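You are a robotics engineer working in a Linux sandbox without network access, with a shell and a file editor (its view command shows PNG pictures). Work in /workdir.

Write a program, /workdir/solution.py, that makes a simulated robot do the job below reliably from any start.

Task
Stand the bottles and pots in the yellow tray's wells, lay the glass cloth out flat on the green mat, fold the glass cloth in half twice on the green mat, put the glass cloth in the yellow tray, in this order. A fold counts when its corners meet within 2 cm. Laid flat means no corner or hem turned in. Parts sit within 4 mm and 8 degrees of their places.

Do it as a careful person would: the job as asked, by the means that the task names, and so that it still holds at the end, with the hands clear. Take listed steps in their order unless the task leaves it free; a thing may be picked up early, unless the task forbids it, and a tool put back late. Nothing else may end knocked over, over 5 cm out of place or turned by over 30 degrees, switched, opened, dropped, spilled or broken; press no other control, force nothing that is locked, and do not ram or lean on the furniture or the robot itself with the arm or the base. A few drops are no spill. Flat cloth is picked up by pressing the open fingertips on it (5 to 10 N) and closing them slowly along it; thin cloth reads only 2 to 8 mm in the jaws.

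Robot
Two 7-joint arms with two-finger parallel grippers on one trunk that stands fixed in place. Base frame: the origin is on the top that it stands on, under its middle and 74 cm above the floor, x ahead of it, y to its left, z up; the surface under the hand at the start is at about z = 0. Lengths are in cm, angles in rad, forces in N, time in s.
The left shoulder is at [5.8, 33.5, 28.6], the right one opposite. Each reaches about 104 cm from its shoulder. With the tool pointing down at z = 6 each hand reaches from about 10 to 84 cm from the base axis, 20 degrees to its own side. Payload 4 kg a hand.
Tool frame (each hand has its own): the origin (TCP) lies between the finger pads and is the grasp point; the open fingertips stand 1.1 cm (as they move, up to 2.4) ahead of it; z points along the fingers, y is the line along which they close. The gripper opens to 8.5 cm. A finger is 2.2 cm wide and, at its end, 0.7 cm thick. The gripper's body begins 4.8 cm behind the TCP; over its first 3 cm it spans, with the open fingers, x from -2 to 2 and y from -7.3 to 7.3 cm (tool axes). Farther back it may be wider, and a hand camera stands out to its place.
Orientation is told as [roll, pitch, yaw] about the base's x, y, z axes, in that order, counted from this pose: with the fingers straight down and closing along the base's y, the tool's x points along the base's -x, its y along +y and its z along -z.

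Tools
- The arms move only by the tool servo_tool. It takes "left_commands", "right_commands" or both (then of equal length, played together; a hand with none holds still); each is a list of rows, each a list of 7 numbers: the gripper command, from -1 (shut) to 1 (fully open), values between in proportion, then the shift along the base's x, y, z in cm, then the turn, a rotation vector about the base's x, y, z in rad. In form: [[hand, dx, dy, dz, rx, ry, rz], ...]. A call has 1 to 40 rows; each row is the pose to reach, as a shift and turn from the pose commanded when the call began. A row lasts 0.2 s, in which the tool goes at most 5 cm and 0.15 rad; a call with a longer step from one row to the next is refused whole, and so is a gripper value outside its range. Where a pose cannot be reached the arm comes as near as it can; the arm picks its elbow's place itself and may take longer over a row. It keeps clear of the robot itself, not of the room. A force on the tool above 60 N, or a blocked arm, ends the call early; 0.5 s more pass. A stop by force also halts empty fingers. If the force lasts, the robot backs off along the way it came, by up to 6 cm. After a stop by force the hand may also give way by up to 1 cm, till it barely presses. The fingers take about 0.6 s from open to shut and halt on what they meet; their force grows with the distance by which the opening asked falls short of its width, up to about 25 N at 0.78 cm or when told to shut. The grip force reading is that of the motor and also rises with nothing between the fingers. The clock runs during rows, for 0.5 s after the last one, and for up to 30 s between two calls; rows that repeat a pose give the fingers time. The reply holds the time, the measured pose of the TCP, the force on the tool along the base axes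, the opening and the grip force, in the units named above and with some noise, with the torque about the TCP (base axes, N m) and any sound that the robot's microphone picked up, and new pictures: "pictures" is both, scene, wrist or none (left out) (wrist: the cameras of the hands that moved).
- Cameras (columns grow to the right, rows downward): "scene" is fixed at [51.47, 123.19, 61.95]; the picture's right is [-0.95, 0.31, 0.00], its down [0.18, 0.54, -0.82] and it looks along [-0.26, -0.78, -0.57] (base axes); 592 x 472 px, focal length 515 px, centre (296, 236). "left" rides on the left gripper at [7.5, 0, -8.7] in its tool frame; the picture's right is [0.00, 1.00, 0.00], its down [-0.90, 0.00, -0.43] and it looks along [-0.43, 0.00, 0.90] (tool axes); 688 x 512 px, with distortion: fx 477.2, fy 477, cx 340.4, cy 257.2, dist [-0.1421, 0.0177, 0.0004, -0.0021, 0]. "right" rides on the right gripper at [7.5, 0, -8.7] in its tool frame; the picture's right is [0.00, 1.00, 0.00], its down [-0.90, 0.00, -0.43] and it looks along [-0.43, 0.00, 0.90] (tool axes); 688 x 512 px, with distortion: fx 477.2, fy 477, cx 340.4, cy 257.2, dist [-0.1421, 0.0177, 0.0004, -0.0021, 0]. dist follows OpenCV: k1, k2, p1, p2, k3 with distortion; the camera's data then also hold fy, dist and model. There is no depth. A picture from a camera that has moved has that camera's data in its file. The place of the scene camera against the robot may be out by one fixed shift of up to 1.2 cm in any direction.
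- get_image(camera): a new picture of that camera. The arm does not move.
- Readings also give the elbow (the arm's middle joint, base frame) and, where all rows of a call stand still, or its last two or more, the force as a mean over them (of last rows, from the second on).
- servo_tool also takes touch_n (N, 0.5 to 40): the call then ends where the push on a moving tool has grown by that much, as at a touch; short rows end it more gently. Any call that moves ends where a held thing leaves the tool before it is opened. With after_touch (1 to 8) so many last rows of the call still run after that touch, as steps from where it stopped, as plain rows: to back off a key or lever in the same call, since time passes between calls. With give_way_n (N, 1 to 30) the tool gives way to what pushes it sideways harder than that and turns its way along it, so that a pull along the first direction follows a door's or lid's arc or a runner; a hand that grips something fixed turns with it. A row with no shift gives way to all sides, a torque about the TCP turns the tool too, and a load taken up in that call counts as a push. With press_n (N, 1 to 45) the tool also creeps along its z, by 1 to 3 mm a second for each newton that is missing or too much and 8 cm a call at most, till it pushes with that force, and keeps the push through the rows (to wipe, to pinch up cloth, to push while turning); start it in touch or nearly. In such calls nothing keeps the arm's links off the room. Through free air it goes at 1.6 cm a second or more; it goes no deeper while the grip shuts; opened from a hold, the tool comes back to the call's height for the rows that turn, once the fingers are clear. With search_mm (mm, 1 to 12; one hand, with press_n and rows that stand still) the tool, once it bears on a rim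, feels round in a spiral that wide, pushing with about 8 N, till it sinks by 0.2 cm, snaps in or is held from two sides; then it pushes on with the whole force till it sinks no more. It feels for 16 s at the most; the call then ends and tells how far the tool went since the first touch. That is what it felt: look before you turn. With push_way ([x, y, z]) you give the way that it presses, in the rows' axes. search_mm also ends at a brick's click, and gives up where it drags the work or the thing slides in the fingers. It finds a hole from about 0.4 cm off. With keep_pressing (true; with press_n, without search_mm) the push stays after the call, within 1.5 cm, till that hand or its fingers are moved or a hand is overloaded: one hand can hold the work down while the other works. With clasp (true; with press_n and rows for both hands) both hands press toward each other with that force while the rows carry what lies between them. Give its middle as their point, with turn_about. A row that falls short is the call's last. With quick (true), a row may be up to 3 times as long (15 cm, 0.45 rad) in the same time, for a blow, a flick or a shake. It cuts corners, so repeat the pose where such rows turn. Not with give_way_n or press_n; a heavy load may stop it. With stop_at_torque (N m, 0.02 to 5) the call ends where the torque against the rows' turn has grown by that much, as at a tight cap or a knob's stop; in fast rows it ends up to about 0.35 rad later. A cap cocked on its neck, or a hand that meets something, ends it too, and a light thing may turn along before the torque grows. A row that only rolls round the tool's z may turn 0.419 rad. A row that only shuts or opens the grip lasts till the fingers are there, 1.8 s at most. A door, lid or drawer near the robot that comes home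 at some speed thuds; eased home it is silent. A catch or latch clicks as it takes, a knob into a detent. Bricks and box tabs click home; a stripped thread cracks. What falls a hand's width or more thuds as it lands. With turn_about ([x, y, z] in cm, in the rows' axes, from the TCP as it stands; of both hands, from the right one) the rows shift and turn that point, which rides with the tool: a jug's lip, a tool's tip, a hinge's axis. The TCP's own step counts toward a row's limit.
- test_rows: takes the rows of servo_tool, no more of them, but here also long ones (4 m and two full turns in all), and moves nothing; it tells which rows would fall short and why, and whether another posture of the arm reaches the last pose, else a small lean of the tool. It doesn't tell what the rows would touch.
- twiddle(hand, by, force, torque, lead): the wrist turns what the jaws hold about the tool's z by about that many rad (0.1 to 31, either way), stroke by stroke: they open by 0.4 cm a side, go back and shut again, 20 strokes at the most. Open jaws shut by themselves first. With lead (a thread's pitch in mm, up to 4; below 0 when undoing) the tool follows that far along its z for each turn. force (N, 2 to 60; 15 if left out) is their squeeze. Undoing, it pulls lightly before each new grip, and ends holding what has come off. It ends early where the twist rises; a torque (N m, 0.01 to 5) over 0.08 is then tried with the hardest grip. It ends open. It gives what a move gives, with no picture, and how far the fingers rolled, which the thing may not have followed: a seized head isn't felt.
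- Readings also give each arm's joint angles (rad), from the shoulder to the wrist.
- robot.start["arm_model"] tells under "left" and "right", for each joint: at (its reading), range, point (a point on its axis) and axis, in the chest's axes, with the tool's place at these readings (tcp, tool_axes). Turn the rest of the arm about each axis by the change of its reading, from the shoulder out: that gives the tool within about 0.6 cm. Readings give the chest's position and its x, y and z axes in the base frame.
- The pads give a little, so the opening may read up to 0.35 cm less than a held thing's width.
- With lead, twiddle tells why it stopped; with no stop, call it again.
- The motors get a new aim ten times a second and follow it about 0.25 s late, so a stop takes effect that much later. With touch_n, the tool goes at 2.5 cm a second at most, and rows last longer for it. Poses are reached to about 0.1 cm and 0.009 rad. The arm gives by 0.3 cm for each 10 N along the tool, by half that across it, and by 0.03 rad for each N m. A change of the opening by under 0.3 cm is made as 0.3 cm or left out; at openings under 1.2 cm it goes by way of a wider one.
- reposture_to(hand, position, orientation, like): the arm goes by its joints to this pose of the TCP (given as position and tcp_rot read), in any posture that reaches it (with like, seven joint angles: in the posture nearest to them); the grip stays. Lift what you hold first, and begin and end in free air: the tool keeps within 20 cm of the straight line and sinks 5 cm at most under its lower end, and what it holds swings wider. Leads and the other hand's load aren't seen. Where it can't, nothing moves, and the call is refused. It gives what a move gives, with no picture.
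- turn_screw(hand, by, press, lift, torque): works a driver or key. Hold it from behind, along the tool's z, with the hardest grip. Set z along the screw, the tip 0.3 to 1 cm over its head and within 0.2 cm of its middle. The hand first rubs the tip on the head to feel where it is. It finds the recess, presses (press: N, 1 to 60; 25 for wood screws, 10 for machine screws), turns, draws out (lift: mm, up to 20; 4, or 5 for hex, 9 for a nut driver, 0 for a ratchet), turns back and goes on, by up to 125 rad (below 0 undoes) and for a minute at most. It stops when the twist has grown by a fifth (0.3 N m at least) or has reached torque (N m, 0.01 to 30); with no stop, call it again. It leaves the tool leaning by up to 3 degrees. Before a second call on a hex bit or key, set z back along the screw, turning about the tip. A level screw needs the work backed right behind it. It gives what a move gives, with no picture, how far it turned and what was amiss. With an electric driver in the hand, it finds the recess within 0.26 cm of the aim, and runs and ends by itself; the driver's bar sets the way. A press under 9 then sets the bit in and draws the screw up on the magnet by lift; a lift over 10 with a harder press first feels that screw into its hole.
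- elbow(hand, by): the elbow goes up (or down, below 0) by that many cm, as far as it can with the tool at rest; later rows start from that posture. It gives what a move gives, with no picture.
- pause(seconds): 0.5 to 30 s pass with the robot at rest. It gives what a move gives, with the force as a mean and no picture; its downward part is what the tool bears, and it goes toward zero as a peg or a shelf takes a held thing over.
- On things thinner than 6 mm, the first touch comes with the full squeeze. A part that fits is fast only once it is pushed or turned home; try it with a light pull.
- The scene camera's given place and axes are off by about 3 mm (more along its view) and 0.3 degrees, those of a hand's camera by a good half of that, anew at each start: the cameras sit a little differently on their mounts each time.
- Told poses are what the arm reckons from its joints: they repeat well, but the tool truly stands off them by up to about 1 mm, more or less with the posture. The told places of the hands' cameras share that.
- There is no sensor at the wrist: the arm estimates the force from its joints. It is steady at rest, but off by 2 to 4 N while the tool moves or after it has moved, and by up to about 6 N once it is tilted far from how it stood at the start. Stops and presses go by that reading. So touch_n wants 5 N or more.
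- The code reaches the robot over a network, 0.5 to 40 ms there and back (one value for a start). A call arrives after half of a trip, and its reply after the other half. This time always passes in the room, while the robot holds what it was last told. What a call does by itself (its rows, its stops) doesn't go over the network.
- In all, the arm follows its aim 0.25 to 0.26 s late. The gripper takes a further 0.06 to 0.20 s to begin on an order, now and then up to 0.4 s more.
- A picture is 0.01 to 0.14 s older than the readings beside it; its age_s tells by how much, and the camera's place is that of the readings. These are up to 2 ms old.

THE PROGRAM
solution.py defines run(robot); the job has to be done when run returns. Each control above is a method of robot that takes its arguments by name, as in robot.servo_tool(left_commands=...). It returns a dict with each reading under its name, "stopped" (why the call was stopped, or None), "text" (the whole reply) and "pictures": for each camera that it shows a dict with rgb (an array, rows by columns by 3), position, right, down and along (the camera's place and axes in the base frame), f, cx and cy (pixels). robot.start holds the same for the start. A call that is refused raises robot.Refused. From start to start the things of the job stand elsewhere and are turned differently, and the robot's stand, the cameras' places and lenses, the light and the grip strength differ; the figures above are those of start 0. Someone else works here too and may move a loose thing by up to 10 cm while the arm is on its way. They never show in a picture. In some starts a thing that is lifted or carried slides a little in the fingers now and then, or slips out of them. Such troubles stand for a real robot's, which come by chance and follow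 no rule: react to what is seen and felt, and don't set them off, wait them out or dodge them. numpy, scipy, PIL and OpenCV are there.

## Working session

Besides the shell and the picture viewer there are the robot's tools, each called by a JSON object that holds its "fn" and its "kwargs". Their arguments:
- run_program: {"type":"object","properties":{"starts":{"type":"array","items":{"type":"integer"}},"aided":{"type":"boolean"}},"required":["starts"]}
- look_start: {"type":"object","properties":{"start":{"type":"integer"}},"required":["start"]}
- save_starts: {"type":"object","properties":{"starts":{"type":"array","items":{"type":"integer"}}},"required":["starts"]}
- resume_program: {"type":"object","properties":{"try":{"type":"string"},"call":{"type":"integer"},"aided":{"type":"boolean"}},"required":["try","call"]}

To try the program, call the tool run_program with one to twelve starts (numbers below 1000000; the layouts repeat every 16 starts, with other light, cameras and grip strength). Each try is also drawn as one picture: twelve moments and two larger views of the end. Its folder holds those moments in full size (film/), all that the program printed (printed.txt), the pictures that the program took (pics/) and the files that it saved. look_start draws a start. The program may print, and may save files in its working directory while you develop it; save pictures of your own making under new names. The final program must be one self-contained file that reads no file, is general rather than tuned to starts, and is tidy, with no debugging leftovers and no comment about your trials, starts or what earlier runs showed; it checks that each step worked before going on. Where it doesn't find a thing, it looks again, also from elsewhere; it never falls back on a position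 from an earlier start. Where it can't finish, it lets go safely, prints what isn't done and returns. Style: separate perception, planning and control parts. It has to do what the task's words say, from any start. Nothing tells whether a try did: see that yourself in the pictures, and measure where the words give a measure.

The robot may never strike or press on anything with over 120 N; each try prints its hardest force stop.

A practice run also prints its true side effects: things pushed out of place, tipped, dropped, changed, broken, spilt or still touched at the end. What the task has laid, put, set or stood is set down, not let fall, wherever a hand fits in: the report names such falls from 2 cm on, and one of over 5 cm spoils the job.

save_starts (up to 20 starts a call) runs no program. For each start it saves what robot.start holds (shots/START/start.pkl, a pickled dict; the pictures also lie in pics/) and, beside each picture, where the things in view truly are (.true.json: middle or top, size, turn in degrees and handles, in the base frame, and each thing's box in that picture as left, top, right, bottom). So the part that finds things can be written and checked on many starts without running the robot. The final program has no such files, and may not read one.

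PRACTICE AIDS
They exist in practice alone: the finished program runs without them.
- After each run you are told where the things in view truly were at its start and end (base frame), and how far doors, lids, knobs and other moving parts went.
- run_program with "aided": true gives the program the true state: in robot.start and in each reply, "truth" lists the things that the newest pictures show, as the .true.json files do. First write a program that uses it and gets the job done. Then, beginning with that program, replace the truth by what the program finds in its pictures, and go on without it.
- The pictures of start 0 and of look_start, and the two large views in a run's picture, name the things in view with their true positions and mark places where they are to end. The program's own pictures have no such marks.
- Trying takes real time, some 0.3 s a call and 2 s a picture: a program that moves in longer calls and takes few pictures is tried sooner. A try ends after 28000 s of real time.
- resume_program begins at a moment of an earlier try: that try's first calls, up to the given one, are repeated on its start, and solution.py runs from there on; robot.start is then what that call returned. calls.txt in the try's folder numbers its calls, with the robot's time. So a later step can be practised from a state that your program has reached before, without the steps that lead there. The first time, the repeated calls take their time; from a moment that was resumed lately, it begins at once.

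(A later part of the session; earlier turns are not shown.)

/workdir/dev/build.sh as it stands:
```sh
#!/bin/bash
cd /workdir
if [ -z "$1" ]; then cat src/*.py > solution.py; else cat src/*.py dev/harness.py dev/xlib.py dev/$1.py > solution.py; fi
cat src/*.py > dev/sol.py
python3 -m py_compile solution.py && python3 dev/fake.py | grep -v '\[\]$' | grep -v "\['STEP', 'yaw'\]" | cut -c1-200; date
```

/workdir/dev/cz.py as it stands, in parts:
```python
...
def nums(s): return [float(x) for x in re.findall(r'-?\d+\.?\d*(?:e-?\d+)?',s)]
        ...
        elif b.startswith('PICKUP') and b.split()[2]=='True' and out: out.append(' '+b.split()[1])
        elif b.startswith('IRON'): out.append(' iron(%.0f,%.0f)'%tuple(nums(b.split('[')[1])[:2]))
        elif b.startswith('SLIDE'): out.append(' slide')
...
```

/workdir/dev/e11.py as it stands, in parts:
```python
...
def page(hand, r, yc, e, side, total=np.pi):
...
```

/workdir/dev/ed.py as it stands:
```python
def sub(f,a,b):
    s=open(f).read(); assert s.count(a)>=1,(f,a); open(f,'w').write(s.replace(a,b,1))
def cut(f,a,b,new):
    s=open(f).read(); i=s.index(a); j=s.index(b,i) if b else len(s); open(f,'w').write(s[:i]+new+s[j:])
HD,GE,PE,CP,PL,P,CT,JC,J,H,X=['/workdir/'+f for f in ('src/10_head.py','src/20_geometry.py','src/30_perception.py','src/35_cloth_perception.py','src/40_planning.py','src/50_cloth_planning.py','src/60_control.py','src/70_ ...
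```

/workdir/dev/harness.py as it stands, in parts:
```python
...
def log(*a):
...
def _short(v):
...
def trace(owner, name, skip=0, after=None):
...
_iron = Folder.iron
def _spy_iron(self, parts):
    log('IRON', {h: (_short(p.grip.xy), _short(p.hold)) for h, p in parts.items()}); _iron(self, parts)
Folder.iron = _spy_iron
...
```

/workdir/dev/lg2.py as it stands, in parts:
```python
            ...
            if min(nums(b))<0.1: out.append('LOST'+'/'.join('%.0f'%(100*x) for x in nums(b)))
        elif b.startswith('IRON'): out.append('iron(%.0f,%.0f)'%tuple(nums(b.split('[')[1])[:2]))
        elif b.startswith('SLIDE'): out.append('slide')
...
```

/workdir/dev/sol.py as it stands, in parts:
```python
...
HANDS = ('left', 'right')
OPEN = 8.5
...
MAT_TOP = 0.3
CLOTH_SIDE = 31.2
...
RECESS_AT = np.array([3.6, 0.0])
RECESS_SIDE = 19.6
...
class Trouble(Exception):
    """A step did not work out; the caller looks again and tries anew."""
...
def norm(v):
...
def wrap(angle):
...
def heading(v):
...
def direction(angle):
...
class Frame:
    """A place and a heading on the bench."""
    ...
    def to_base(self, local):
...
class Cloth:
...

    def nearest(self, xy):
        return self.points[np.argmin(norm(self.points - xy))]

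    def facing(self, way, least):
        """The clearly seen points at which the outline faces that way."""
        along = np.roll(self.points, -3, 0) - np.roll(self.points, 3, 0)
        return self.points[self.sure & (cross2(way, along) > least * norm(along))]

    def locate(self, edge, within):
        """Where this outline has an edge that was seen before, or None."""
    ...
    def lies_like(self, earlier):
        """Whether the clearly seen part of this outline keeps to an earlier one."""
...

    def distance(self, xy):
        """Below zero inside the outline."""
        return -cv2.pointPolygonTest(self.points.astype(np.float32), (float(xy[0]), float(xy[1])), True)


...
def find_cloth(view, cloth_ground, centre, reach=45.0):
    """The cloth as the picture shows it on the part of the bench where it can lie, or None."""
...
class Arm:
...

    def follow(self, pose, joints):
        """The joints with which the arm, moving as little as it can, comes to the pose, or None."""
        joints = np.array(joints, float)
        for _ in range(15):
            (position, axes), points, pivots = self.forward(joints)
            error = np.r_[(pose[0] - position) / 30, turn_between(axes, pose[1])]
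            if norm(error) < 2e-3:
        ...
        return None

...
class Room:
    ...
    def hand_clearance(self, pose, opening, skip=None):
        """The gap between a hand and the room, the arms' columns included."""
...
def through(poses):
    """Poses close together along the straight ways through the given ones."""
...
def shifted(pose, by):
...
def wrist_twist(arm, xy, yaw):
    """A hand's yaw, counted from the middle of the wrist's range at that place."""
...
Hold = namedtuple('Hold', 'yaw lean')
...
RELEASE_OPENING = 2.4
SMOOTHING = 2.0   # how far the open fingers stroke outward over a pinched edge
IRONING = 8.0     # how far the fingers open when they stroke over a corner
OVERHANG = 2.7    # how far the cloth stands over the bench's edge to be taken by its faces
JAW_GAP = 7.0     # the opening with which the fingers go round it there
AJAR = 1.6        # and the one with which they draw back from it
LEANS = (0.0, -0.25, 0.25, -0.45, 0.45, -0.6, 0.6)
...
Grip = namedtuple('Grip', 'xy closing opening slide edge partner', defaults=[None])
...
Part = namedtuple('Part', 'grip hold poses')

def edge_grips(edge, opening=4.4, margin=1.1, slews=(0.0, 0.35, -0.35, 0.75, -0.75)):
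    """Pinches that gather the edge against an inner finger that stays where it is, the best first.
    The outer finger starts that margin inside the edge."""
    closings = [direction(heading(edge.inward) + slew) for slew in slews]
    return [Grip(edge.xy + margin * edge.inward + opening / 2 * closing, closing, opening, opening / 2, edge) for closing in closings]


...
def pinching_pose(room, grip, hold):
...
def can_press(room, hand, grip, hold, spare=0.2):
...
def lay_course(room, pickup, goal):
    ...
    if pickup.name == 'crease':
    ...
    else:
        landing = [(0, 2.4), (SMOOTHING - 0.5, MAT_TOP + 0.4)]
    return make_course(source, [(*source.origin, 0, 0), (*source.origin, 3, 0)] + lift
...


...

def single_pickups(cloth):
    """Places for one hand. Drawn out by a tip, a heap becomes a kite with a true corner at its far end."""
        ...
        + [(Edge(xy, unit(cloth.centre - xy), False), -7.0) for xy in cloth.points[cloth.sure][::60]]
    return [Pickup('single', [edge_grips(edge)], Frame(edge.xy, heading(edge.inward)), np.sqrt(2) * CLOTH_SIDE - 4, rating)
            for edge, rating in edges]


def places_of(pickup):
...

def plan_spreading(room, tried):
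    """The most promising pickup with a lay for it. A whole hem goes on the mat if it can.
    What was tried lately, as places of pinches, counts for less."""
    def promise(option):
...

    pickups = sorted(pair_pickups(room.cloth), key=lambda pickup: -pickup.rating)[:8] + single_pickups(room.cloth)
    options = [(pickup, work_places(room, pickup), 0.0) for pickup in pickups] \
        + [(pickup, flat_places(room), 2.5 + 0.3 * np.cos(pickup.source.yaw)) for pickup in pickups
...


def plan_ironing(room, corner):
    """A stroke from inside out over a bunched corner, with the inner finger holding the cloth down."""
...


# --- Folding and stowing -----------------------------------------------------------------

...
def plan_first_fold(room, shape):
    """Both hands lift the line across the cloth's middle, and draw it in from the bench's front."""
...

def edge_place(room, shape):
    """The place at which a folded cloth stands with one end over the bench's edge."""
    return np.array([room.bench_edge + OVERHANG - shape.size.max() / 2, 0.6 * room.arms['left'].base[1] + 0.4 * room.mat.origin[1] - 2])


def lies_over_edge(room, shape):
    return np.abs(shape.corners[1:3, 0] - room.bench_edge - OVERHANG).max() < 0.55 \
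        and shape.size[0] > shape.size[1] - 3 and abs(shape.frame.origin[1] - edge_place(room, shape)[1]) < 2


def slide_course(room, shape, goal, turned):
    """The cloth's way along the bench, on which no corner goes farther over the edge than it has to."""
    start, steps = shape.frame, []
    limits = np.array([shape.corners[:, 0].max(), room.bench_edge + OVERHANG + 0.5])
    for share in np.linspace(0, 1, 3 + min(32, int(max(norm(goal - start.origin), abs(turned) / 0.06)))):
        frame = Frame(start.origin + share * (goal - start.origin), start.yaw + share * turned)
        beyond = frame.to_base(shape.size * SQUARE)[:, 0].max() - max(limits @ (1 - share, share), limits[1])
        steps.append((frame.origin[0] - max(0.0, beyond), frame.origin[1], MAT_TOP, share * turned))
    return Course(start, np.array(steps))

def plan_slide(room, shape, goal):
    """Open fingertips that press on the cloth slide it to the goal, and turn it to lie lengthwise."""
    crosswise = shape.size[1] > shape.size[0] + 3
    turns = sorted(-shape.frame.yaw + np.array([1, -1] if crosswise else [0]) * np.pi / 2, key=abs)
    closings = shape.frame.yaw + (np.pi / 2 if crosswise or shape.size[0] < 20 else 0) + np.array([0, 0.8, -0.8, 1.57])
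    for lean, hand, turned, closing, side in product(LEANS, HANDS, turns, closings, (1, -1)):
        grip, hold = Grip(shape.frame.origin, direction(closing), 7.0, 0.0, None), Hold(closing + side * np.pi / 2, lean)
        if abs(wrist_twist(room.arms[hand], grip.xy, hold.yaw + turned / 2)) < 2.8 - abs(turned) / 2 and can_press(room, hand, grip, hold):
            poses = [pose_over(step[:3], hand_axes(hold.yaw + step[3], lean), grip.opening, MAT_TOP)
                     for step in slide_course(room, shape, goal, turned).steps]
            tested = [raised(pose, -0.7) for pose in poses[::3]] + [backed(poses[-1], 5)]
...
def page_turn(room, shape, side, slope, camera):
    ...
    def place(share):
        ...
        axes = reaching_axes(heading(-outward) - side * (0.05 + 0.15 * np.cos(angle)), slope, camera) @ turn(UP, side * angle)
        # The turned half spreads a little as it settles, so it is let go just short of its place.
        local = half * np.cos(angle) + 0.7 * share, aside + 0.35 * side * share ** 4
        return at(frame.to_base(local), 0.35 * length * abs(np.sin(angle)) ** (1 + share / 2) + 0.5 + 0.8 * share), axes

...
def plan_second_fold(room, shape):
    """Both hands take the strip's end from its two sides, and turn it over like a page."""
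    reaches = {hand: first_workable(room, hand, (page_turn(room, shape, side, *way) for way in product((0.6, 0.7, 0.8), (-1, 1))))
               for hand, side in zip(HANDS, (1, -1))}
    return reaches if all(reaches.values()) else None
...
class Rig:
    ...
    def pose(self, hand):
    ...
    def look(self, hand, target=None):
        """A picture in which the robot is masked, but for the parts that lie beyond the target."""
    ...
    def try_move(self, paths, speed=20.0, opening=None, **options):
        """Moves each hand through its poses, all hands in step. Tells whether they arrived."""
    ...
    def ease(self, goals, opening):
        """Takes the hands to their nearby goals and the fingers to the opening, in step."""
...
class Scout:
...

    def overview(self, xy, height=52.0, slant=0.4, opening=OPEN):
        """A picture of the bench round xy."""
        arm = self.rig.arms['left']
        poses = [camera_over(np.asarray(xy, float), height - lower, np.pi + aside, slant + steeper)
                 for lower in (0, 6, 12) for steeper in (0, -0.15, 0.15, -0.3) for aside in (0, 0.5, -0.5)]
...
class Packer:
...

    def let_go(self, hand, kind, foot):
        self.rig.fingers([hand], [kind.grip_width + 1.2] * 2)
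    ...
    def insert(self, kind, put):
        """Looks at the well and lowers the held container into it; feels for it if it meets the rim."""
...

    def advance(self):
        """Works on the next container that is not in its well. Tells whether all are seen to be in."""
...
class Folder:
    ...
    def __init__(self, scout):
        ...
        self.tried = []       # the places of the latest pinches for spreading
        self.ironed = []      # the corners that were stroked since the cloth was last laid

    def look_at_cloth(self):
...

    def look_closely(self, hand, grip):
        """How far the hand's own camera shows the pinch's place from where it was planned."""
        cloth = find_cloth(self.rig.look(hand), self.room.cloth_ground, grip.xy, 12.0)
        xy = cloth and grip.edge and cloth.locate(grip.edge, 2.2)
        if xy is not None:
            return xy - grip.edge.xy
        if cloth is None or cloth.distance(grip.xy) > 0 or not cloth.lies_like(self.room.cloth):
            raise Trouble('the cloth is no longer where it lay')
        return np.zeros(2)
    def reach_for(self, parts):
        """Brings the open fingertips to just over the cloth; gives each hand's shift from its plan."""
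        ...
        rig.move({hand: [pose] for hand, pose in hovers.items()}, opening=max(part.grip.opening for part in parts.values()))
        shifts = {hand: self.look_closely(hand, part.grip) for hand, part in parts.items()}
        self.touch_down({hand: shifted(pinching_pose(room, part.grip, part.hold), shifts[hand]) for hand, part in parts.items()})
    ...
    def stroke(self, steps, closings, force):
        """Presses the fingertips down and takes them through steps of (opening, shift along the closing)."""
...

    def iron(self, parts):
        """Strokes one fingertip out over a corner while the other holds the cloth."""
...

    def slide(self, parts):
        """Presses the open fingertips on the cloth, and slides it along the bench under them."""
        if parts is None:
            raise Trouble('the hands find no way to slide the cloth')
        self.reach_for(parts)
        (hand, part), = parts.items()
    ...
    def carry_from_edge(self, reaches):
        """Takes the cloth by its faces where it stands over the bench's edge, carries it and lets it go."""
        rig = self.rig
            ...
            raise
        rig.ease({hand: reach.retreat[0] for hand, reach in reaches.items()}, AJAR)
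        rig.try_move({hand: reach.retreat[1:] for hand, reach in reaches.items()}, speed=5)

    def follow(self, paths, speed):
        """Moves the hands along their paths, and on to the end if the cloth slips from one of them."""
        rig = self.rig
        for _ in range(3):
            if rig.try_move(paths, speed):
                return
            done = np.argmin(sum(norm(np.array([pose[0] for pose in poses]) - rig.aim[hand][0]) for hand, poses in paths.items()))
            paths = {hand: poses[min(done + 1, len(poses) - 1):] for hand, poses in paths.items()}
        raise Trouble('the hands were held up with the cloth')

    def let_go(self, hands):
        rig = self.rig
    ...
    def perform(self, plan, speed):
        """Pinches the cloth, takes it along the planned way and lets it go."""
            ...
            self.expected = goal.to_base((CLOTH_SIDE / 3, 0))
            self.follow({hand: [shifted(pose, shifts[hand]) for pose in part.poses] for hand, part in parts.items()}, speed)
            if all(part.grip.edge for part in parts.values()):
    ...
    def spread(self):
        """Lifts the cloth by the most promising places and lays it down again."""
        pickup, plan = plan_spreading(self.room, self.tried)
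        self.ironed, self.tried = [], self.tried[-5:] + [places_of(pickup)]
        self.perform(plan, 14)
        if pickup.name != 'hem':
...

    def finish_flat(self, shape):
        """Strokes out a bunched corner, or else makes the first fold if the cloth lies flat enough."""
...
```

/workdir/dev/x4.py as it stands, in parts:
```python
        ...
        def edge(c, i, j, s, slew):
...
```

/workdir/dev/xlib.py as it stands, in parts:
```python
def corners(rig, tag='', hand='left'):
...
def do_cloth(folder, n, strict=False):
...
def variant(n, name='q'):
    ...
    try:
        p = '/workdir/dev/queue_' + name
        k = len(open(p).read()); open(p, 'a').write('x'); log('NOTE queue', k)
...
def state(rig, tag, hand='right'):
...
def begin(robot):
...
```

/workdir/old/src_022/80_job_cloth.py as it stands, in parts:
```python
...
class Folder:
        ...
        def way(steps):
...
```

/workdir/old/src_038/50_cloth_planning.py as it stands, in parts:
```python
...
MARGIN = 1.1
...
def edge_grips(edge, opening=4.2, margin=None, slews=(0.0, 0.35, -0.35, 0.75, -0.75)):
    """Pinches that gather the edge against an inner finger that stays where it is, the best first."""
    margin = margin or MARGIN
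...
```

```bash
cd /workdir; cp -r src old/src_060; cat > /tmp/p.py <<'E'
import sys; sys.path.insert(0,'/workdir/dev')
from ed import *
# --- margins
sub(P,"""SMOOTHING = 2.0   # how far the open fingers stroke outward over a pinched edge
IRONING = 8.0     # how far the fingers open when they stroke over a corner
""","""MARGIN = 1.7      # how far inside an edge the outer finger starts a pinch
FLAP = 2.8        # the height from which the edge that hangs from a pinch is laid outward
SMOOTHING = 2.2   # how far the open fingers then draw it outward
""")
sub(P,"""def edge_grips(edge, opening=4.4, margin=1.1, slews=(0.0, 0.35, -0.35, 0.75, -0.75)):
    \"\"\"Pinches that gather the edge against an inner finger that stays where it is, the best first.
    The outer finger starts that margin inside the edge.\"\"\"""","""def edge_grips(edge, opening=4.4, slews=(0.0, 0.35, -0.35, 0.75, -0.75)):
    \"\"\"Pinches that gather the edge against an inner finger that stays where it is, the best first.\"\"\"""")
sub(P,"edge.xy + margin * edge.inward","edge.xy + MARGIN * edge.inward")
sub(P,"landing = [(0, 2.4),","landing = [(0, FLAP),")
# --- stale
sub(P,"def single_pickups(cloth):","def single_pickups(cloth, bonus):")
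sub(P,"np.sqrt(2) * CLOTH_SIDE - 4, rating)","np.sqrt(2) * CLOTH_SIDE - 4, rating + bonus)")
sub(P,"""def plan_spreading(room, tried):
    \"\"\"The most promising pickup with a lay for it. A whole hem goes on the mat if it can.
    What was tried lately, as places of pinches, counts for less.\"\"\"""","""def plan_spreading(room, tried, idle):
    \"\"\"The most promising pickup with a lay for it. A whole hem goes on the mat if it can. What was tried
    lately, as places of pinches, counts for less, and so do two hands after some idle lays.\"\"\"""")
sub(P,"single_pickups(room.cloth)\n","single_pickups(room.cloth, 2.7 * idle)\n")
cut(P,"def plan_ironing","# --- Folding and stowing",'''# Strokes over a corner: how far inside it the inner finger holds the cloth down, and the openings that
# the outer finger goes through. One draws out what is bunched or turned over; the other bends a
# corner down that stands up.
Stroke = namedtuple('Stroke', 'inside openings')
IRONING, CRIMPING = Stroke(6.6, (1.3, 8.0)), Stroke(4.3, (0.3, 3.7, 0.0, 3.7))


def plan_stroke(room, corner, stroke):
    """A hand for a stroke. Where it has to lean, the lower side of its fingertips goes over the corner."""
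    first, widest = stroke.openings[0], max(stroke.openings)
    for lean, slew, hand, side in product(LEANS, (0.0, 0.3, -0.3), HANDS, (1, -1)):
        closing = direction(heading(room.cloth.centre - corner) + slew)
        hold = Hold(heading(closing) + side * np.pi / 2, lean)
        root = corner + stroke.inside * closing - 0.8 * np.sign(lean) * direction(hold.yaw)
        grips = [Grip(root - opening / 2 * closing, closing, opening, 0.0, None) for opening in (first, widest)]
        if abs(wrist_twist(room.arms[hand], root, hold.yaw)) < 2.85 and all(can_press(room, hand, grip, hold, 0.4) for grip in grips):
            return {hand: Part(grips[0], hold, [])}
    return None


''')
# --- slides
cut(P,"def edge_place","def slide_course",'''def edge_place(room, shape):
    """The place at which a folded cloth stands with one end over the bench's edge. A strip that lies
    across is turned so that its crease comes to the right."""
    xy = room.bench_edge + OVERHANG - shape.size.max() / 2, 0.6 * room.arms['left'].base[1] + 0.4 * room.mat.origin[1] - 2
    return Frame(np.array(xy), np.pi / 2 * (shape.size[1] > shape.size[0] + 3))


def tray_place(room):
    return Frame(room.tray.to_base(RECESS_AT), wrap(4 * room.tray.yaw) / 4)


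def lies_over_edge(room, shape):
    goal = edge_place(room, shape)
    return np.abs(shape.corners[1:3, 0] - room.bench_edge - OVERHANG).max() < 0.55 \\
        and goal.yaw == 0 and abs(shape.frame.origin[1] - goal.origin[1]) < 2


''')
sub(P,"def slide_course(room, shape, goal, turned):","def slide_course(room, shape, goal):")
sub(P,"start, steps = shape.frame, []","start, turned, steps = shape.frame, goal.yaw - shape.frame.yaw, []")
sub(P,"norm(goal - start.origin), abs","norm(goal.origin - start.origin), abs")
sub(P,"share * (goal - start.origin)","share * (goal.origin - start.origin)")
cut(P,"def plan_slide","        grip, hold = Grip(shape.frame.origin",'''def plan_slide(room, shape, goal):
    """Open fingertips that press on the cloth slide and turn it to the goal."""
    steps = slide_course(room, shape, goal).steps
    turned = steps[-1, 3]
    closings = shape.frame.yaw + np.pi / 2 * (shape.size[0] < 20) + np.array([0, 0.8, -0.8, 1.57])
    for lean, hand, closing, side in product(LEANS, HANDS, closings, (1, -1)):
''')
sub(P,"""lean), grip.opening, MAT_TOP)
                     for step in slide_course(room, shape, goal, turned).steps]""","lean), grip.opening, MAT_TOP) for step in steps]")
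# --- page turn
sub(P,"""        # The turned half spreads a little as it settles, so it is let go just short of its place.
        local = half * np.cos(angle) + 0.7 * share, aside + 0.35 * side * share ** 4
""","""        local = half * np.cos(angle) + 0.1 * share, aside
""")
sub(P,'''and turn it over like a page."""''','''and turn it over like a page.
    The hand at the crease comes first."""''')
sub(P,"for hand, side in zip(HANDS, (1, -1))}","for hand, side in (('right', -1), ('left', 1))}")
# --- perception
sub(CP,"    def distance(self, xy):",'''    def parts_from(self, other, xy):
        """How far this outline and another keep apart near a place."""
        return max((abs(b.distance(point)) for a, b in ((self, other), (other, self))
                    for point in a.points[a.sure & (norm(a.points - xy) < 4)] if b.sure[np.argmin(norm(b.points - point))]), default=0.0)

    def distance(self, xy):''')
sub(JC,"def overview(self, xy, height=52.0, slant=0.4, opening=OPEN):","def overview(self, xy, height=52.0, slant=0.4, opening=OPEN, yaw=np.pi):")
sub(JC,"height - lower, np.pi + aside,","height - lower, yaw + aside,")
# --- job
sub(J,"""        self.ironed = []      # the corners that were stroked since the cloth was last laid
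""","""        self.areas = []       # what the cloth covered before each lay, since it last hung from one hand
        self.stroked = []     # the corners that were stroked since the cloth was last laid
        self.rejected = 0     # how often it lay on the mat, but not flat enough
""")
sub(J,"""    def look_closely(self, hand, grip):
        \"\"\"How far the hand's own camera shows the pinch's place from where it was planned.\"\"\"
        cloth = find_cloth(self.rig.look(hand), self.room.cloth_ground, grip.xy, 12.0)
        xy = cloth and grip.edge and cloth.locate(grip.edge, 2.2)
        if xy is not None:
            return xy - grip.edge.xy
        if cloth is None or cloth.distance(grip.xy) > 0 or not cloth.lies_like(self.room.cloth):
""","""    def corner_heights(self, shape):
        \"\"\"About how high the flat cloth's corners stand, from how they shift in a view from the side.\"\"\"
        room = self.room
        view = self.scout.overview(shape.frame.origin + [0, 5], 42, 0.7, yaw=-np.pi / 2)
        cloth = find_cloth(view, room.cloth_ground, shape.frame.origin, 30.0)
        if cloth is None or not cloth.lies_like(room.cloth):
            raise Trouble('the cloth is no longer where it lay')
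        return np.array([cloth.parts_from(room.cloth, corner) for corner in shape.corners])

    def look_closely(self, hand, part):
        \"\"\"How far the hand's own camera shows the pinch's place from where it was planned.\"\"\"
        room, grip = self.room, part.grip
        cloth = find_cloth(self.rig.look(hand), room.cloth_ground, grip.xy, 12.0)
        xy = cloth and grip.edge and cloth.locate(grip.edge, 2.2)
        if xy is not None and room.hand_clearance(shifted(pinching_pose(room, grip, part.hold), xy - grip.edge.xy), grip.opening) > -0.2:
            return xy - grip.edge.xy
        if cloth is None or cloth.distance(grip.xy) > 0 or not cloth.lies_like(room.cloth):
""")
sub(J,"self.look_closely(hand, part.grip)","self.look_closely(hand, part)")
cut(J,"    def iron(self","    def slide(self",'''    def iron(self, parts, stroke):
        """Takes one fingertip over a corner while the other holds the cloth."""
        self.reach_for(parts)
        (hand, part), = parts.items()
        legs = [np.r_[np.linspace(a, b, 2 + int(abs(b - a) / 0.55)), b, b] for a, b in zip(stroke.openings, stroke.openings[1:])]
        self.stroke([(opening, (part.grip.opening - opening) / 2) for opening in np.r_[[part.grip.opening] * 2, *legs]], {hand: part.grip.closing}, 6)
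        self.let_go([hand])

''')
sub(J,"np.r_[[part.grip.opening] * 2, *legs]","np.concatenate([[part.grip.opening] * 2] + legs)")
sub(J,"""        if parts is None:
            raise Trouble('the hands find no way to slide the cloth')
""","")
sub(J,"carries it and lets it go.\"\"\"","carries it, and lets it go\n        with one hand after the other.\"\"\"")
sub(J,"""        rig.ease({hand: reach.retreat[0] for hand, reach in reaches.items()}, AJAR)
        rig.try_move({hand: reach.retreat[1:] for hand, reach in reaches.items()}, speed=5)
""","""        for hand, reach in reaches.items():
            rig.ease({hand: reach.retreat[0]}, AJAR)
            rig.try_move({hand: reach.retreat[1:]}, speed=5)
""")
cut(J,"    def follow(self","    def let_go",'''    def follow(self, paths, speed):
        """Moves the hands along their paths, and on to the end if the cloth slips from one of them.
        Where they are held up, they take the cloth back the way they came."""
        rig, done = self.rig, 0
        while not rig.try_move({hand: poses[done:] for hand, poses in paths.items()}, speed):
            done += np.argmin(sum(norm(np.array([pose[0] for pose in poses[done:]]) - rig.aim[hand][0]) for hand, poses in paths.items())) + 1
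            if 'held thing' not in str(rig.state['stopped']):
                rig.try_move({hand: poses[:max(1, done - 1)][::-1] for hand, poses in paths.items()}, speed)
                raise Trouble('the hands were held up with the cloth')

''')
sub(J,"{hand: [shifted(pose, shifts[hand]) for pose in part.poses] for hand, part in parts.items()}, speed)","{hand: [shifted(pose, shifts[hand] * 0.6 ** step) for step, pose in enumerate(part.poses)]\n                         for hand, part in parts.items()}, speed)")
sub(J,"""        pickup, plan = plan_spreading(self.room, self.tried)
        self.ironed, self.tried = [], self.tried[-5:] + [places_of(pickup)]
""","""        self.areas.append(self.room.cloth.area)
        pickup, plan = plan_spreading(self.room, self.tried, idle_lays(self.areas))
        self.folds, self.stroked, self.tried = 0, [], self.tried[-5:] + [places_of(pickup)]
        if pickup.name == 'single':
            self.areas = []
""")
sub(P,"def plan_spreading","""def idle_lays(areas):
    \"\"\"How many lays in a row have left the cloth bunched, and hardly more open than it had been.\"\"\"
    idle = 0
    for lay in range(1, len(areas)):
        idle = (idle + 1) * (areas[lay] < min(max(areas[:lay]) + 70, 0.8 * CLOTH_SIDE ** 2))
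    return idle


def plan_spreading""")
cut(J,"    def finish_flat","    def advance",'''    def mend_corner(self, corners, stroke, most):
        """Strokes one of the corners that has had fewer strokes than that. Tells whether it did."""
        for corner in corners:
            parts = sum(norm(corner - done) < 8 for done in self.stroked) < most and plan_stroke(self.room, corner, stroke)
            if parts:
                self.stroked.append(corner)
                self.iron(parts, stroke)
                return True
        return False

    def finish_flat(self, shape):
        """Mends a corner that is bunched or stands up, or else makes the first fold if the cloth lies flat
        enough. What several lays have not improved passes more easily."""
        if self.mend_corner(shape.corners[shape.blunt > 0.75], IRONING, 1):
            return
        heights = self.corner_heights(shape)
        if self.mend_corner(shape.corners[(heights > 0.65) | (shape.blunt > 1.1)], CRIMPING, 2):
            return
        plan = max(shape.misfit, *shape.blunt, *heights) < 1.2 + 0.2 * max(0, self.rejected - 2) and plan_first_fold(self.room, shape)
        if not plan:
            self.rejected += 1
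            return self.spread()
        self.folds = 1
        self.perform(plan, 9)

    def work_from_edge(self, shape):
        """Folds the strip or stows the packet from the bench's edge, or first slides it there.
        A packet that has got partly into the tray is slid the rest of the way."""
        room = self.room
        reaches = lies_over_edge(room, shape) and (plan_second_fold if self.folds == 1 else plan_stow)(room, shape)
        if reaches:
            self.folds = 2
            return self.carry_from_edge(reaches)
        in_tray = self.folds == 2 and norm(shape.frame.origin - tray_place(room).origin) < RECESS_SIDE / 2
        parts = plan_slide(room, shape, tray_place(room) if in_tray else edge_place(room, shape))
        return self.slide(parts) if parts else self.spread()

''')
# harness
sub(H,"""def _spy_iron(self, parts):
    log('IRON', {h: (_short(p.grip.xy), _short(p.hold)) for h, p in parts.items()}); _iron(self, parts)""","""def _spy_iron(self, parts, stroke):
    log('IRON', {h: (_short(p.grip.xy), _short(p.hold)) for h, p in parts.items()}, 'crimp' if stroke is CRIMPING else 'iron'); _iron(self, parts, stroke)
trace(Folder, 'corner_heights', 9, lambda a, r: 'v%d' % _S['k'])""")
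sub('/workdir/dev/lg2.py',"out.append('iron(%.0f,%.0f)'%tuple(nums(b.split('[')[1])[:2]))","out.append(b.split()[-1][:5]+'(%.0f,%.0f)'%tuple(nums(b.split('[')[1])[:2]))\n        elif b.startswith('corner_heights') and '->' in b: out.append('h'+'/'.join('%.0f'%(10*x) for x in nums(b.split('->')[1])[:4]))")
sub('/workdir/dev/cz.py',"out.append(' iron(%.0f,%.0f)'%tuple(nums(b.split('[')[1])[:2]))","out.append(' '+b.split()[-1][:5]+'(%.0f,%.0f)'%tuple(nums(b.split('[')[1])[:2]))\n        elif b.startswith('corner_heights') and '->' in b: out.append(' h'+'/'.join('%.0f'%(10*x) for x in nums(b.split('->')[1])[:4]))")
E
python3 /tmp/p.py; grep -h 'held thing' runs/054*/log.txt | head -3 | cut -c1-300
cat > dev/x27.py <<'E'
def run(robot):
    try:
        f, rig, room = begin(robot); f.expected = np.array([29., 36.])
        do_cloth(f, 10, False)
    except Exception: log(_tb.format_exc())
E
dev/build.sh x27
```

```text
[504 1110/2020]   . servo_tool stopped in row 3 (left hand): the held thing left the tool; the commanded pose is now the measu stopped in row 3 (left hand): the held thing left the tool; the commanded pose is now the measured one [41.08, 21.53, 4.41] [37.97, -44.93, 30.02]
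[207 430/763]   . servo_tool stopped in row 3 (left hand): the held thing left the tool; the commanded pose is now the measu stopped in row 3 (left hand): the held thing left the tool; the commanded pose is now the measured one [16.46, 53.76, 5.35] [16.08, 22.96, 5.13]
[211 428/698]   . servo_tool stopped in row 3 (right hand): the held thing left the tool; the commanded pose is now the meas stopped in row 3 (right hand): the held thing left the tool; the commanded pose is now the measured one [40.0, 55.05, 29.98] [15.69, 24.78, 4.34]
unused: ['aimed', 'both', 'drag', 'filmed', 'fold2_watch', 'level_axes', 'nearest', 'pinch_corner', 'press_corner', 'rel', 'scene', 'shake', 'side_camera', 'slerp', 'swivel', 'tips_at', 'variant', 'wa
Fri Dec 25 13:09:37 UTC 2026
```

```bash
cd /workdir; python3 - <<'E'
import sys; sys.path.insert(0,'/workdir/dev')
from ed import *
cut(CP,"    def nearest(self","    def facing","")
E
dev/build.sh x27; cat dev/fe.py | head -40
```

```text
unused: ['aimed', 'both', 'drag', 'filmed', 'fold2_watch', 'level_axes', 'pinch_corner', 'press_corner', 'rel', 'scene', 'shake', 'side_camera', 'slerp', 'swivel', 'tips_at', 'variant', 'watcher']
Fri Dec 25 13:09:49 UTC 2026
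from sol import *
import pickle, time
np.set_printoptions(precision=2, suppress=True, linewidth=200)
def room_for(s=0, mat=(23.5,43)):
    st=pickle.load(open('../shots/%d/start.pkl'%s,'rb'))
    arms={h:Arm(st,h) for h in HANDS}
    r=Room(arms); r.mat=Frame(np.array(mat,float),0); r.bench_edge=mat[0]+24; r.tray=Frame(np.array(mat)+[5,34.5],0)
    return r
```

{"fn": "resume_program", "kwargs": {"try": "054_start5", "call": 241, "aided": true}}

```text
start 5: the program ran to its end; ended at 766 s after 102 calls; force stops 0; side effects: none; picture: runs/061_start5/film.png
truly, at the start (base frame, cm): resin bottle middle [16.9, 12.1, 4.1], turned 111.0 degrees; hardener bottle middle [8.8, 62.7, 3.3], turned -131.0 degrees; pigment pot middle [7.8, 10.8, 2.1], turned -74.0 degrees; gel coat pot middle [6.8, 78.8, 2.4], turned 139.0 degrees; glass cloth middle [30.2, 3.5, 1.7], its own corners [[26.4, 1.2, 2.8], [26.2, 9.3, 1.5], [26.7, 8.5, 1.8], [39.9, -8.0, 0.1]], 28% lying open; green mat top [23.5, 38.0, 0.3], turned -90.0 degrees; yellow tray top [32.1, 72.5, 0.4], turned -90.0 degrees; shackle pack middle [28.5, -20.0, 0.8], turned 5.0 degrees; yellow tray middle [28.5, 72.5, 1.2], turned 90.0 degrees; brown mailer right inner wall middle [32.0, -31.6, 0.2], turned to 0.0 degrees (shut 90.0, open 0.0)
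truly, at the end (base frame, cm): resin bottle middle [17.6, 65.2, 4.5], turned -115.0 degrees; hardener bottle middle [17.7, 70.0, 3.7], turned -116.0 degrees; pigment pot middle [17.7, 74.6, 2.5], turned 17.0 degrees; gel coat pot middle [17.8, 80.2, 2.8], turned 124.0 degrees; glass cloth middle [31.3, 74.3, 0.8], its own corners [[23.3, 67.4, 0.5], [23.3, 67.6, 0.6], [22.8, 67.3, 0.6], [24.3, 69.1, 1.7]], 26% lying open; green mat top [23.5, 38.0, 0.3], turned -90.0 degrees; yellow tray top [32.1, 72.7, 0.4], turned -91.0 degrees; brown mailer right front ear middle [40.4, -39.6, 0.2], turned to -0.0 degrees (shut 90.0, open 0.0); brown mailer front wall middle [40.5, -51.0, 0.2], turned to 0.0 degrees (shut 90.0, open 0.0); brown mailer middle [32.0, -51.0, 0.2], turned 90.0 degrees; brown mailer right outer wall middle [32.0, -38.5, 0.2], turned to -0.0 degrees (shut 90.0, open 0.0); brown mailer right wall top middle [32.0, -35.0, 0.2], turned to 0.0 degrees (shut 90.0, open 0.0); brown mailer right inner wall middle [32.0, -31.6, 0.2], turned to 0.0 degrees (shut 90.0, open 0.0); brown mailer right back ear middle [23.6, -39.6, 0.2], turned to 0.0 degrees (shut 90.0, open 0.0); brown mailer back wall middle [23.4, -51.0, 0.2], turned to -0.0 degrees (shut 90.0, open 0.0); brown mailer left front ear middle [40.4, -62.4, 0.2], turned to -0.0 degrees (shut 90.0, open 0.0)
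truly, parts that move: brown mailer right inner wall turns from 90 (shut) to 0 (open) degrees: 0 at the start, 0 to 0 on the way, 0 at the end; brown mailer right front ear turns from 90 (shut) to 0 (open) degrees: -0 at the start, -0 to -0 on the way, -0 at the end; brown mailer front wall turns from 90 (shut) to 0 (open) degrees: 0 at the start, 0 to 0 on the way, 0 at the end; brown mailer right outer wall turns from 90 (shut) to 0 (open) degrees: -0 at the start, -0 to -0 on the way, -0 at the end; brown mailer right wall top turns from 90 (shut) to 0 (open) degrees: 0 at the start, 0 to 0 on the way, 0 at the end; brown mailer right back ear turns from 90 (shut) to 0 (open) degrees: 0 at the start, 0 to 0 on the way, 0 at the end; brown mailer back wall turns from 90 (shut) to 0 (open) degrees: -0 at the start, -0 to -0 on the way, -0 at the end; brown mailer left front ear turns from 90 (shut) to 0 (open) degrees: -0 at the start, -0 to -0 on the way, -0 at the end
```

```bash
cd /workdir; cut -c1-270 runs/061_start5/log.txt | grep -v 'look_closely\|PINCH'
```

```text
[  0 520/0] BEGUN
[  4 524/6] look_at_cloth () -> cloth ('v2', 972, 4, '(F([25.48 33.41] -0.045), [31.27 31.32], 0.32, [ 0.35  0.26  0.28 -0.13])', (0.99, [[10.4, 49.8, 0.6], [41.7, 48.2, 1.5], [40.5, 17.0, 0.4], [9.2, 18.6, 0.5]]))
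[  4 524/6] folds_seen () -> 0 gaps [31.22 31.24 31.34 31.35 43.97 44.52] z [0.6 1.5 0.4 0.5]
[  6 528/10] corner_heights () -> [0.61 0.37 0.62 0.3 ] v3
[  6 528/12] PICKUP crease True [array([24.87, 20.02]), array([26.09, 46.8 ])] F([28.9 36.5] 0.000) r0.0 1.8s
[  6 528/12] PERFORM {'right': ('[24.87 20.02]', '(1.53, 0.00)', '[28.32 23.1   3.65]', '[0.25 0.  ]'), 'left': ('[26.09 46.8 ]', '(-1.62, -0.25)', '[27.79 50.56  4.07]', '[ 0.47 -0.28]')}
[ 33 594/109] look_at_cloth () -> cloth ('v6', 500, 4, '(F([35.15 36.51] -0.005), [15.82 31.69], 0.30, [0.47 0.42 0.15 0.09])', (0.51, [[43.2, 52.5, 0.4], [43.0, 51.8, 1.6], [42.8, 20.5, 0.4], [43.0, 21.0, 0.4]]))
[ 33 594/109] folds_seen () -> 1 gaps [ 0.54  1.4  30.82 31.32 31.5  32.  ] z [0.4 1.6 0.4 0.4]
[ 33 594/109] SLIDE {'left': ('[35.15 36.51]', '(3.14, 0.00)', '[34.35 32.99  1.86]')}
[ 40 610/135]   . servo_tool stopped in row 3 (left hand): the held thing left the tool; the commanded pose is now the measu stopped in row 3 (left hand): the held thing left the tool; the commanded pose is now the measured one [34.32, 33.08, 5.06] [38.06, -45.03, 30.1]
[ 45 618/142] look_at_cloth () -> cloth ('v8', 450, 2, '(F([34.42 33.39] -0.042), [31.7  15.77], 0.27, [0.1  0.19 0.23 0.15])', (0.5, [[18.8, 41.7, 0.4], [19.6, 41.5, 1.6], [49.5, 40.0, -1.9], [49.3, 40.1, -1.8]]))
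[ 45 618/142] folds_seen () -> 1 gaps [ 0.24  1.46 29.93 30.14 30.62 30.83] z [ 0.4  1.6 -1.9 -1.8]
[ 52 647/169] EASE 0.0 [0.26, 0.26]
[ 55 656/200] EASE 1.6 [1.57]
[ 57 662/214] EASE 1.6 [1.57]
[ 69 683/231] look_at_cloth () -> cloth ('v9', 253, 3, '(F([25.57 34.59] -0.058), [15.63 16.26], 0.43, [0.53 0.29 0.41 0.36])', (0.27, [[18.3, 42.4, 0.4], [18.8, 42.5, 0.5], [18.7, 43.2, 0.6], [19.8, 41.4, 1.6]]))
[ 69 683/231] folds_seen () -> 2 gaps [0.52 0.71 0.92 1.85 2.17 2.33] z [0.4 0.5 0.6 1.6]
[ 72 690/237] find_tray () -> F([28.42 73.  ] -0.015) 
[ 72 690/237] SLIDE {'left': ('[25.57 34.59]', '(3.08, -0.25)', '[42.46 32.99  2.09]')}
[ 81 709/264]   . servo_tool stopped in row 3 (left hand): the held thing left the tool; the commanded pose is now the measu stopped in row 3 (left hand): the held thing left the tool; the commanded pose is now the measured one [43.3, 33.06, 5.48] [38.01, -45.02, 29.96]
[ 85 714/270] look_at_cloth () -> cloth ('v12', 209, 1, '(F([42.14 33.11] -0.010), [15.8  16.25], 0.48, [0.63 0.38 0.26 0.25])', (0.26, [[34.4, 40.5, 0.4], [34.9, 40.6, 0.5], [34.8, 41.3, 1.0], [36.2, 39.7, 1.6]]))
[ 85 714/270] folds_seen () -> 2 gaps [0.52 0.87 1.08 1.93 2.21 2.31] z [0.4 0.5 1.  1.6]
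[ 88 722/278] find_tray () -> F([28.38 72.98] -0.016) 
[ 92 742/304] EASE 0.0 [0.67]
[ 95 756/357] EASE 1.6 [1.66]
[100 762/370] look_at_cloth () -> cloth ('v14', 243, 3, '(F([31.48 74.6 ] -0.086), [15.9  15.32], 0.32, [0.18 0.28 0.25 0.48])', (0.26, [[23.3, 67.4, 0.5], [23.3, 67.6, 0.6], [22.8, 67.3, 0.6], [24.3, 69.1, 1.7]]))
[100 762/370] folds_seen () -> 2 gaps [0.22 0.52 0.58 2.11 2.31 2.59] z [0.5 0.6 0.6 1.7]
[102 766/374] find_tray () -> F([28.43 72.98] -0.014) 
[102 766/374] DONE
```

```bash
cd /workdir/dev; python3 pv.py 3 0.75 061_start5 2 3 8 9 11 14
```

```text
(no output)
```

View /tmp/m.png

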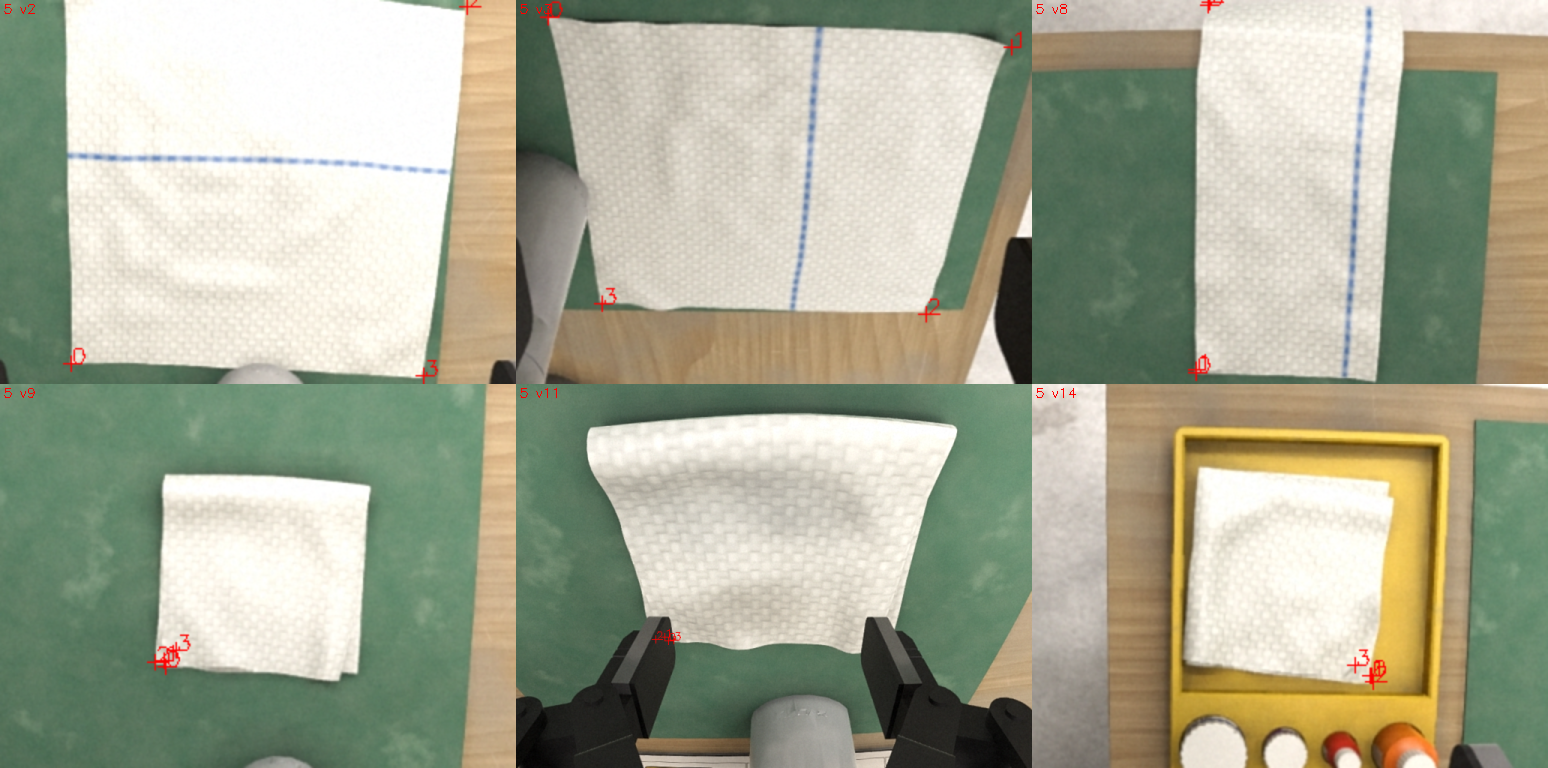

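```bash
cd /workdir/dev; python3 cc.py 4 061_start5 2:3 3:3 6:3 7:3 9:3 11:3 12:3 14:3 15:3 3:1 2:1 3:0; grep 'SNAP\|NOTE' ../runs/05[789]_start5/log.txt | cut -c6-200
```

```text
ns/057_start5/log.txt:[ 12 667/195] SNAP v3 eased0-l 0.19 gap 31.9 T-B [31.1  -1.2   1.25] pairs 0.7 1.4 (18.2,41.0,0.4) (19.0,40.9,1.6) (50.0,39.8,2.4) (49.4,39.7,2.1)
ns/057_start5/log.txt:[ 13 667/197] SNAP v4 eased0-r 0.26 gap 31.9 T-B [31.1  -1.2   1.25] pairs 0.7 1.4 (18.2,41.0,0.4) (19.0,40.9,1.6) (50.0,39.8,2.4) (49.4,39.7,2.1)
ns/057_start5/log.txt:[ 16 674/226] SNAP v5 landed-l 0.26 gap 2.9 T-B [ 1.15 -0.4   2.25] pairs 0.1 0.8 (17.8,40.9,0.4) (18.4,41.0,0.9) (19.2,40.6,2.9) (19.3,40.5,2.9)
ns/057_start5/log.txt:[ 17 674/228] SNAP v6 landed-r 0.29 gap 2.9 T-B [ 1.2  -0.4   2.25] pairs 0.1 0.7 (17.8,40.9,0.4) (18.3,41.0,0.9) (19.2,40.6,2.9) (19.3,40.5,2.9)
ns/057_start5/log.txt:[ 19 680/244] SNAP v7 eased2-l 1.73 gap 2.2 T-B [-0.25 -1.75  0.5 ] pairs 1.2 0.7 (17.4,41.0,0.4) (18.0,41.1,0.7) (17.1,39.1,0.6) (17.8,39.5,1.5)
ns/057_start5/log.txt:[ 20 680/246] SNAP v8 eased2-r 1.44 gap 2.2 T-B [-0.25 -1.75  0.5 ] pairs 1.2 0.7 (17.4,41.0,0.4) (18.0,41.1,0.7) (17.1,39.1,0.6) (17.8,39.5,1.5)
ns/057_start5/log.txt:[ 22 681/250] SNAP v9 back0-l 1.73 gap 2.3 T-B [-0.25 -1.8   0.5 ] pairs 1.2 1.0 (17.4,41.0,0.4) (18.1,41.1,1.1) (17.1,39.1,0.8) (17.9,39.4,1.7)
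ns/057_start5/log.txt:[ 23 681/251] SNAP v10 back0-r 1.44 gap 2.2 T-B [-0.25 -1.8   0.6 ] pairs 1.2 1.0 (17.4,41.0,0.4) (18.1,41.1,1.1) (17.1,39.1,0.9) (17.9,39.4,1.8)
ns/057_start5/log.txt:[ 25 683/257] SNAP v11 back1-l 1.73 gap 2.2 T-B [-0.2 -1.6  0.1] pairs 1.1 0.7 (17.4,41.0,0.4) (18.0,41.1,0.8) (17.1,39.1,0.5) (17.9,39.8,0.9)
ns/057_start5/log.txt:[ 26 683/258] SNAP v12 back1-r 1.44 gap 2.2 T-B [-0.2 -1.6  0.1] pairs 1.1 0.7 (17.4,41.0,0.4) (18.0,41.1,0.8) (17.1,39.1,0.5) (17.9,39.8,0.9)
ns/057_start5/log.txt:[ 28 685/261] SNAP v13 back2-l 1.73 gap 2.2 T-B [-0.2 -1.6  0.1] pairs 1.1 0.7 (17.4,41.0,0.4) (18.0,41.1,0.8) (17.1,39.1,0.5) (17.9,39.8,0.9)
ns/057_start5/log.txt:[ 29 685/262] SNAP v14 back2-r 1.44 gap 2.2 T-B [-0.2 -1.6  0.1] pairs 1.1 0.7 (17.4,41.0,0.4) (18.0,41.1,0.8) (17.1,39.1,0.5) (17.9,39.8,0.9)
ns/058_start5/log.txt:[  0 635/0] NOTE queue 0
ns/058_start5/log.txt:[  0 635/0] NOTE {'order': ['right', 'left'], 'spread': 0.35, 'short': 0.7, 'depth': 2.8, 'land': 0.8}
ns/058_start5/log.txt:[ 12 672/57] SNAP v2 landed gap 3.0 T-B [ 1.25 -0.35  2.3 ] pairs 0.4 0.8 (17.7,40.8,0.4) (18.3,40.9,0.9) (19.1,40.6,3.0) (19.4,40.4,2.9)
ns/058_start5/log.txt:[ 14 677/72] SNAP v3 easedright gap 3.2 T-B [ 1.45 -0.4   2.3 ] pairs 0.3 0.7 (17.6,41.6,0.4) (18.2,41.7,0.8) (19.2,41.3,2.9) (19.5,41.2,2.9)
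ns/058_start5/log.txt:[ 16 680/81] SNAP v4 backright gap 3.2 T-B [ 1.45 -0.4   2.3 ] pairs 0.3 0.7 (17.6,41.6,0.4) (18.2,41.7,0.8) (19.2,41.3,2.9) (19.5,41.2,2.9)
ns/058_start5/log.txt:[ 18 683/90] SNAP v5 easedleft gap 4.0 T-B [ 1.5  -0.4   3.15] pairs 0.4 0.8 (17.7,41.7,0.4) (18.3,41.8,0.9) (19.3,41.4,3.8) (19.7,41.3,3.8)
ns/058_start5/log.txt:[ 20 686/96] SNAP v6 backleft gap 1.4 T-B [0.6  0.45 0.35] pairs 0.7 0.7 (17.8,41.9,0.4) (18.4,42.1,0.6) (18.4,42.5,0.7) (19.0,42.4,1.0)
ns/059_start5/log.txt:[  0 635/0] NOTE queue 1
ns/059_start5/log.txt:[  0 635/0] NOTE {'order': ['right', 'left'], 'spread': 0.0, 'short': 0.0, 'depth': 2.8, 'land': 0.8}
ns/059_start5/log.txt:[ 12 671/57] SNAP v2 landed gap 3.0 T-B [ 0.95 -0.45  2.35] pairs 0.2 0.9 (17.4,40.8,0.4) (18.0,40.9,1.0) (18.6,40.5,3.1) (18.7,40.3,3.0)
ns/059_start5/log.txt:[ 14 674/68] SNAP v3 easedright gap 2.9 T-B [ 0.9  -0.6   2.25] pairs 0.2 0.9 (17.5,41.5,0.4) (18.1,41.6,1.0) (18.6,41.0,3.0) (18.8,40.9,2.9)
ns/059_start5/log.txt:[ 16 677/80] SNAP v4 backright gap 2.9 T-B [ 0.9  -0.6   2.25] pairs 0.2 0.9 (17.5,41.5,0.4) (18.1,41.6,1.0) (18.6,41.0,3.0) (18.8,40.9,2.9)
ns/059_start5/log.txt:[ 18 680/89] SNAP v5 easedleft gap 4.3 T-B [ 1.65 -0.65  3.15] pairs 0.4 1.1 (17.5,41.6,0.4) (18.1,41.6,1.3) (19.4,41.1,3.9) (19.5,40.8,4.1)
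ns/059_start5/log.txt:[ 20 683/97] SNAP v6 backleft gap 1.1 T-B [0.15 0.3  0.75] pairs 0.5 0.6 (17.5,41.6,0.4) (18.0,41.7,0.7) (17.7,42.1,1.3) (18.1,41.8,1.3)
```

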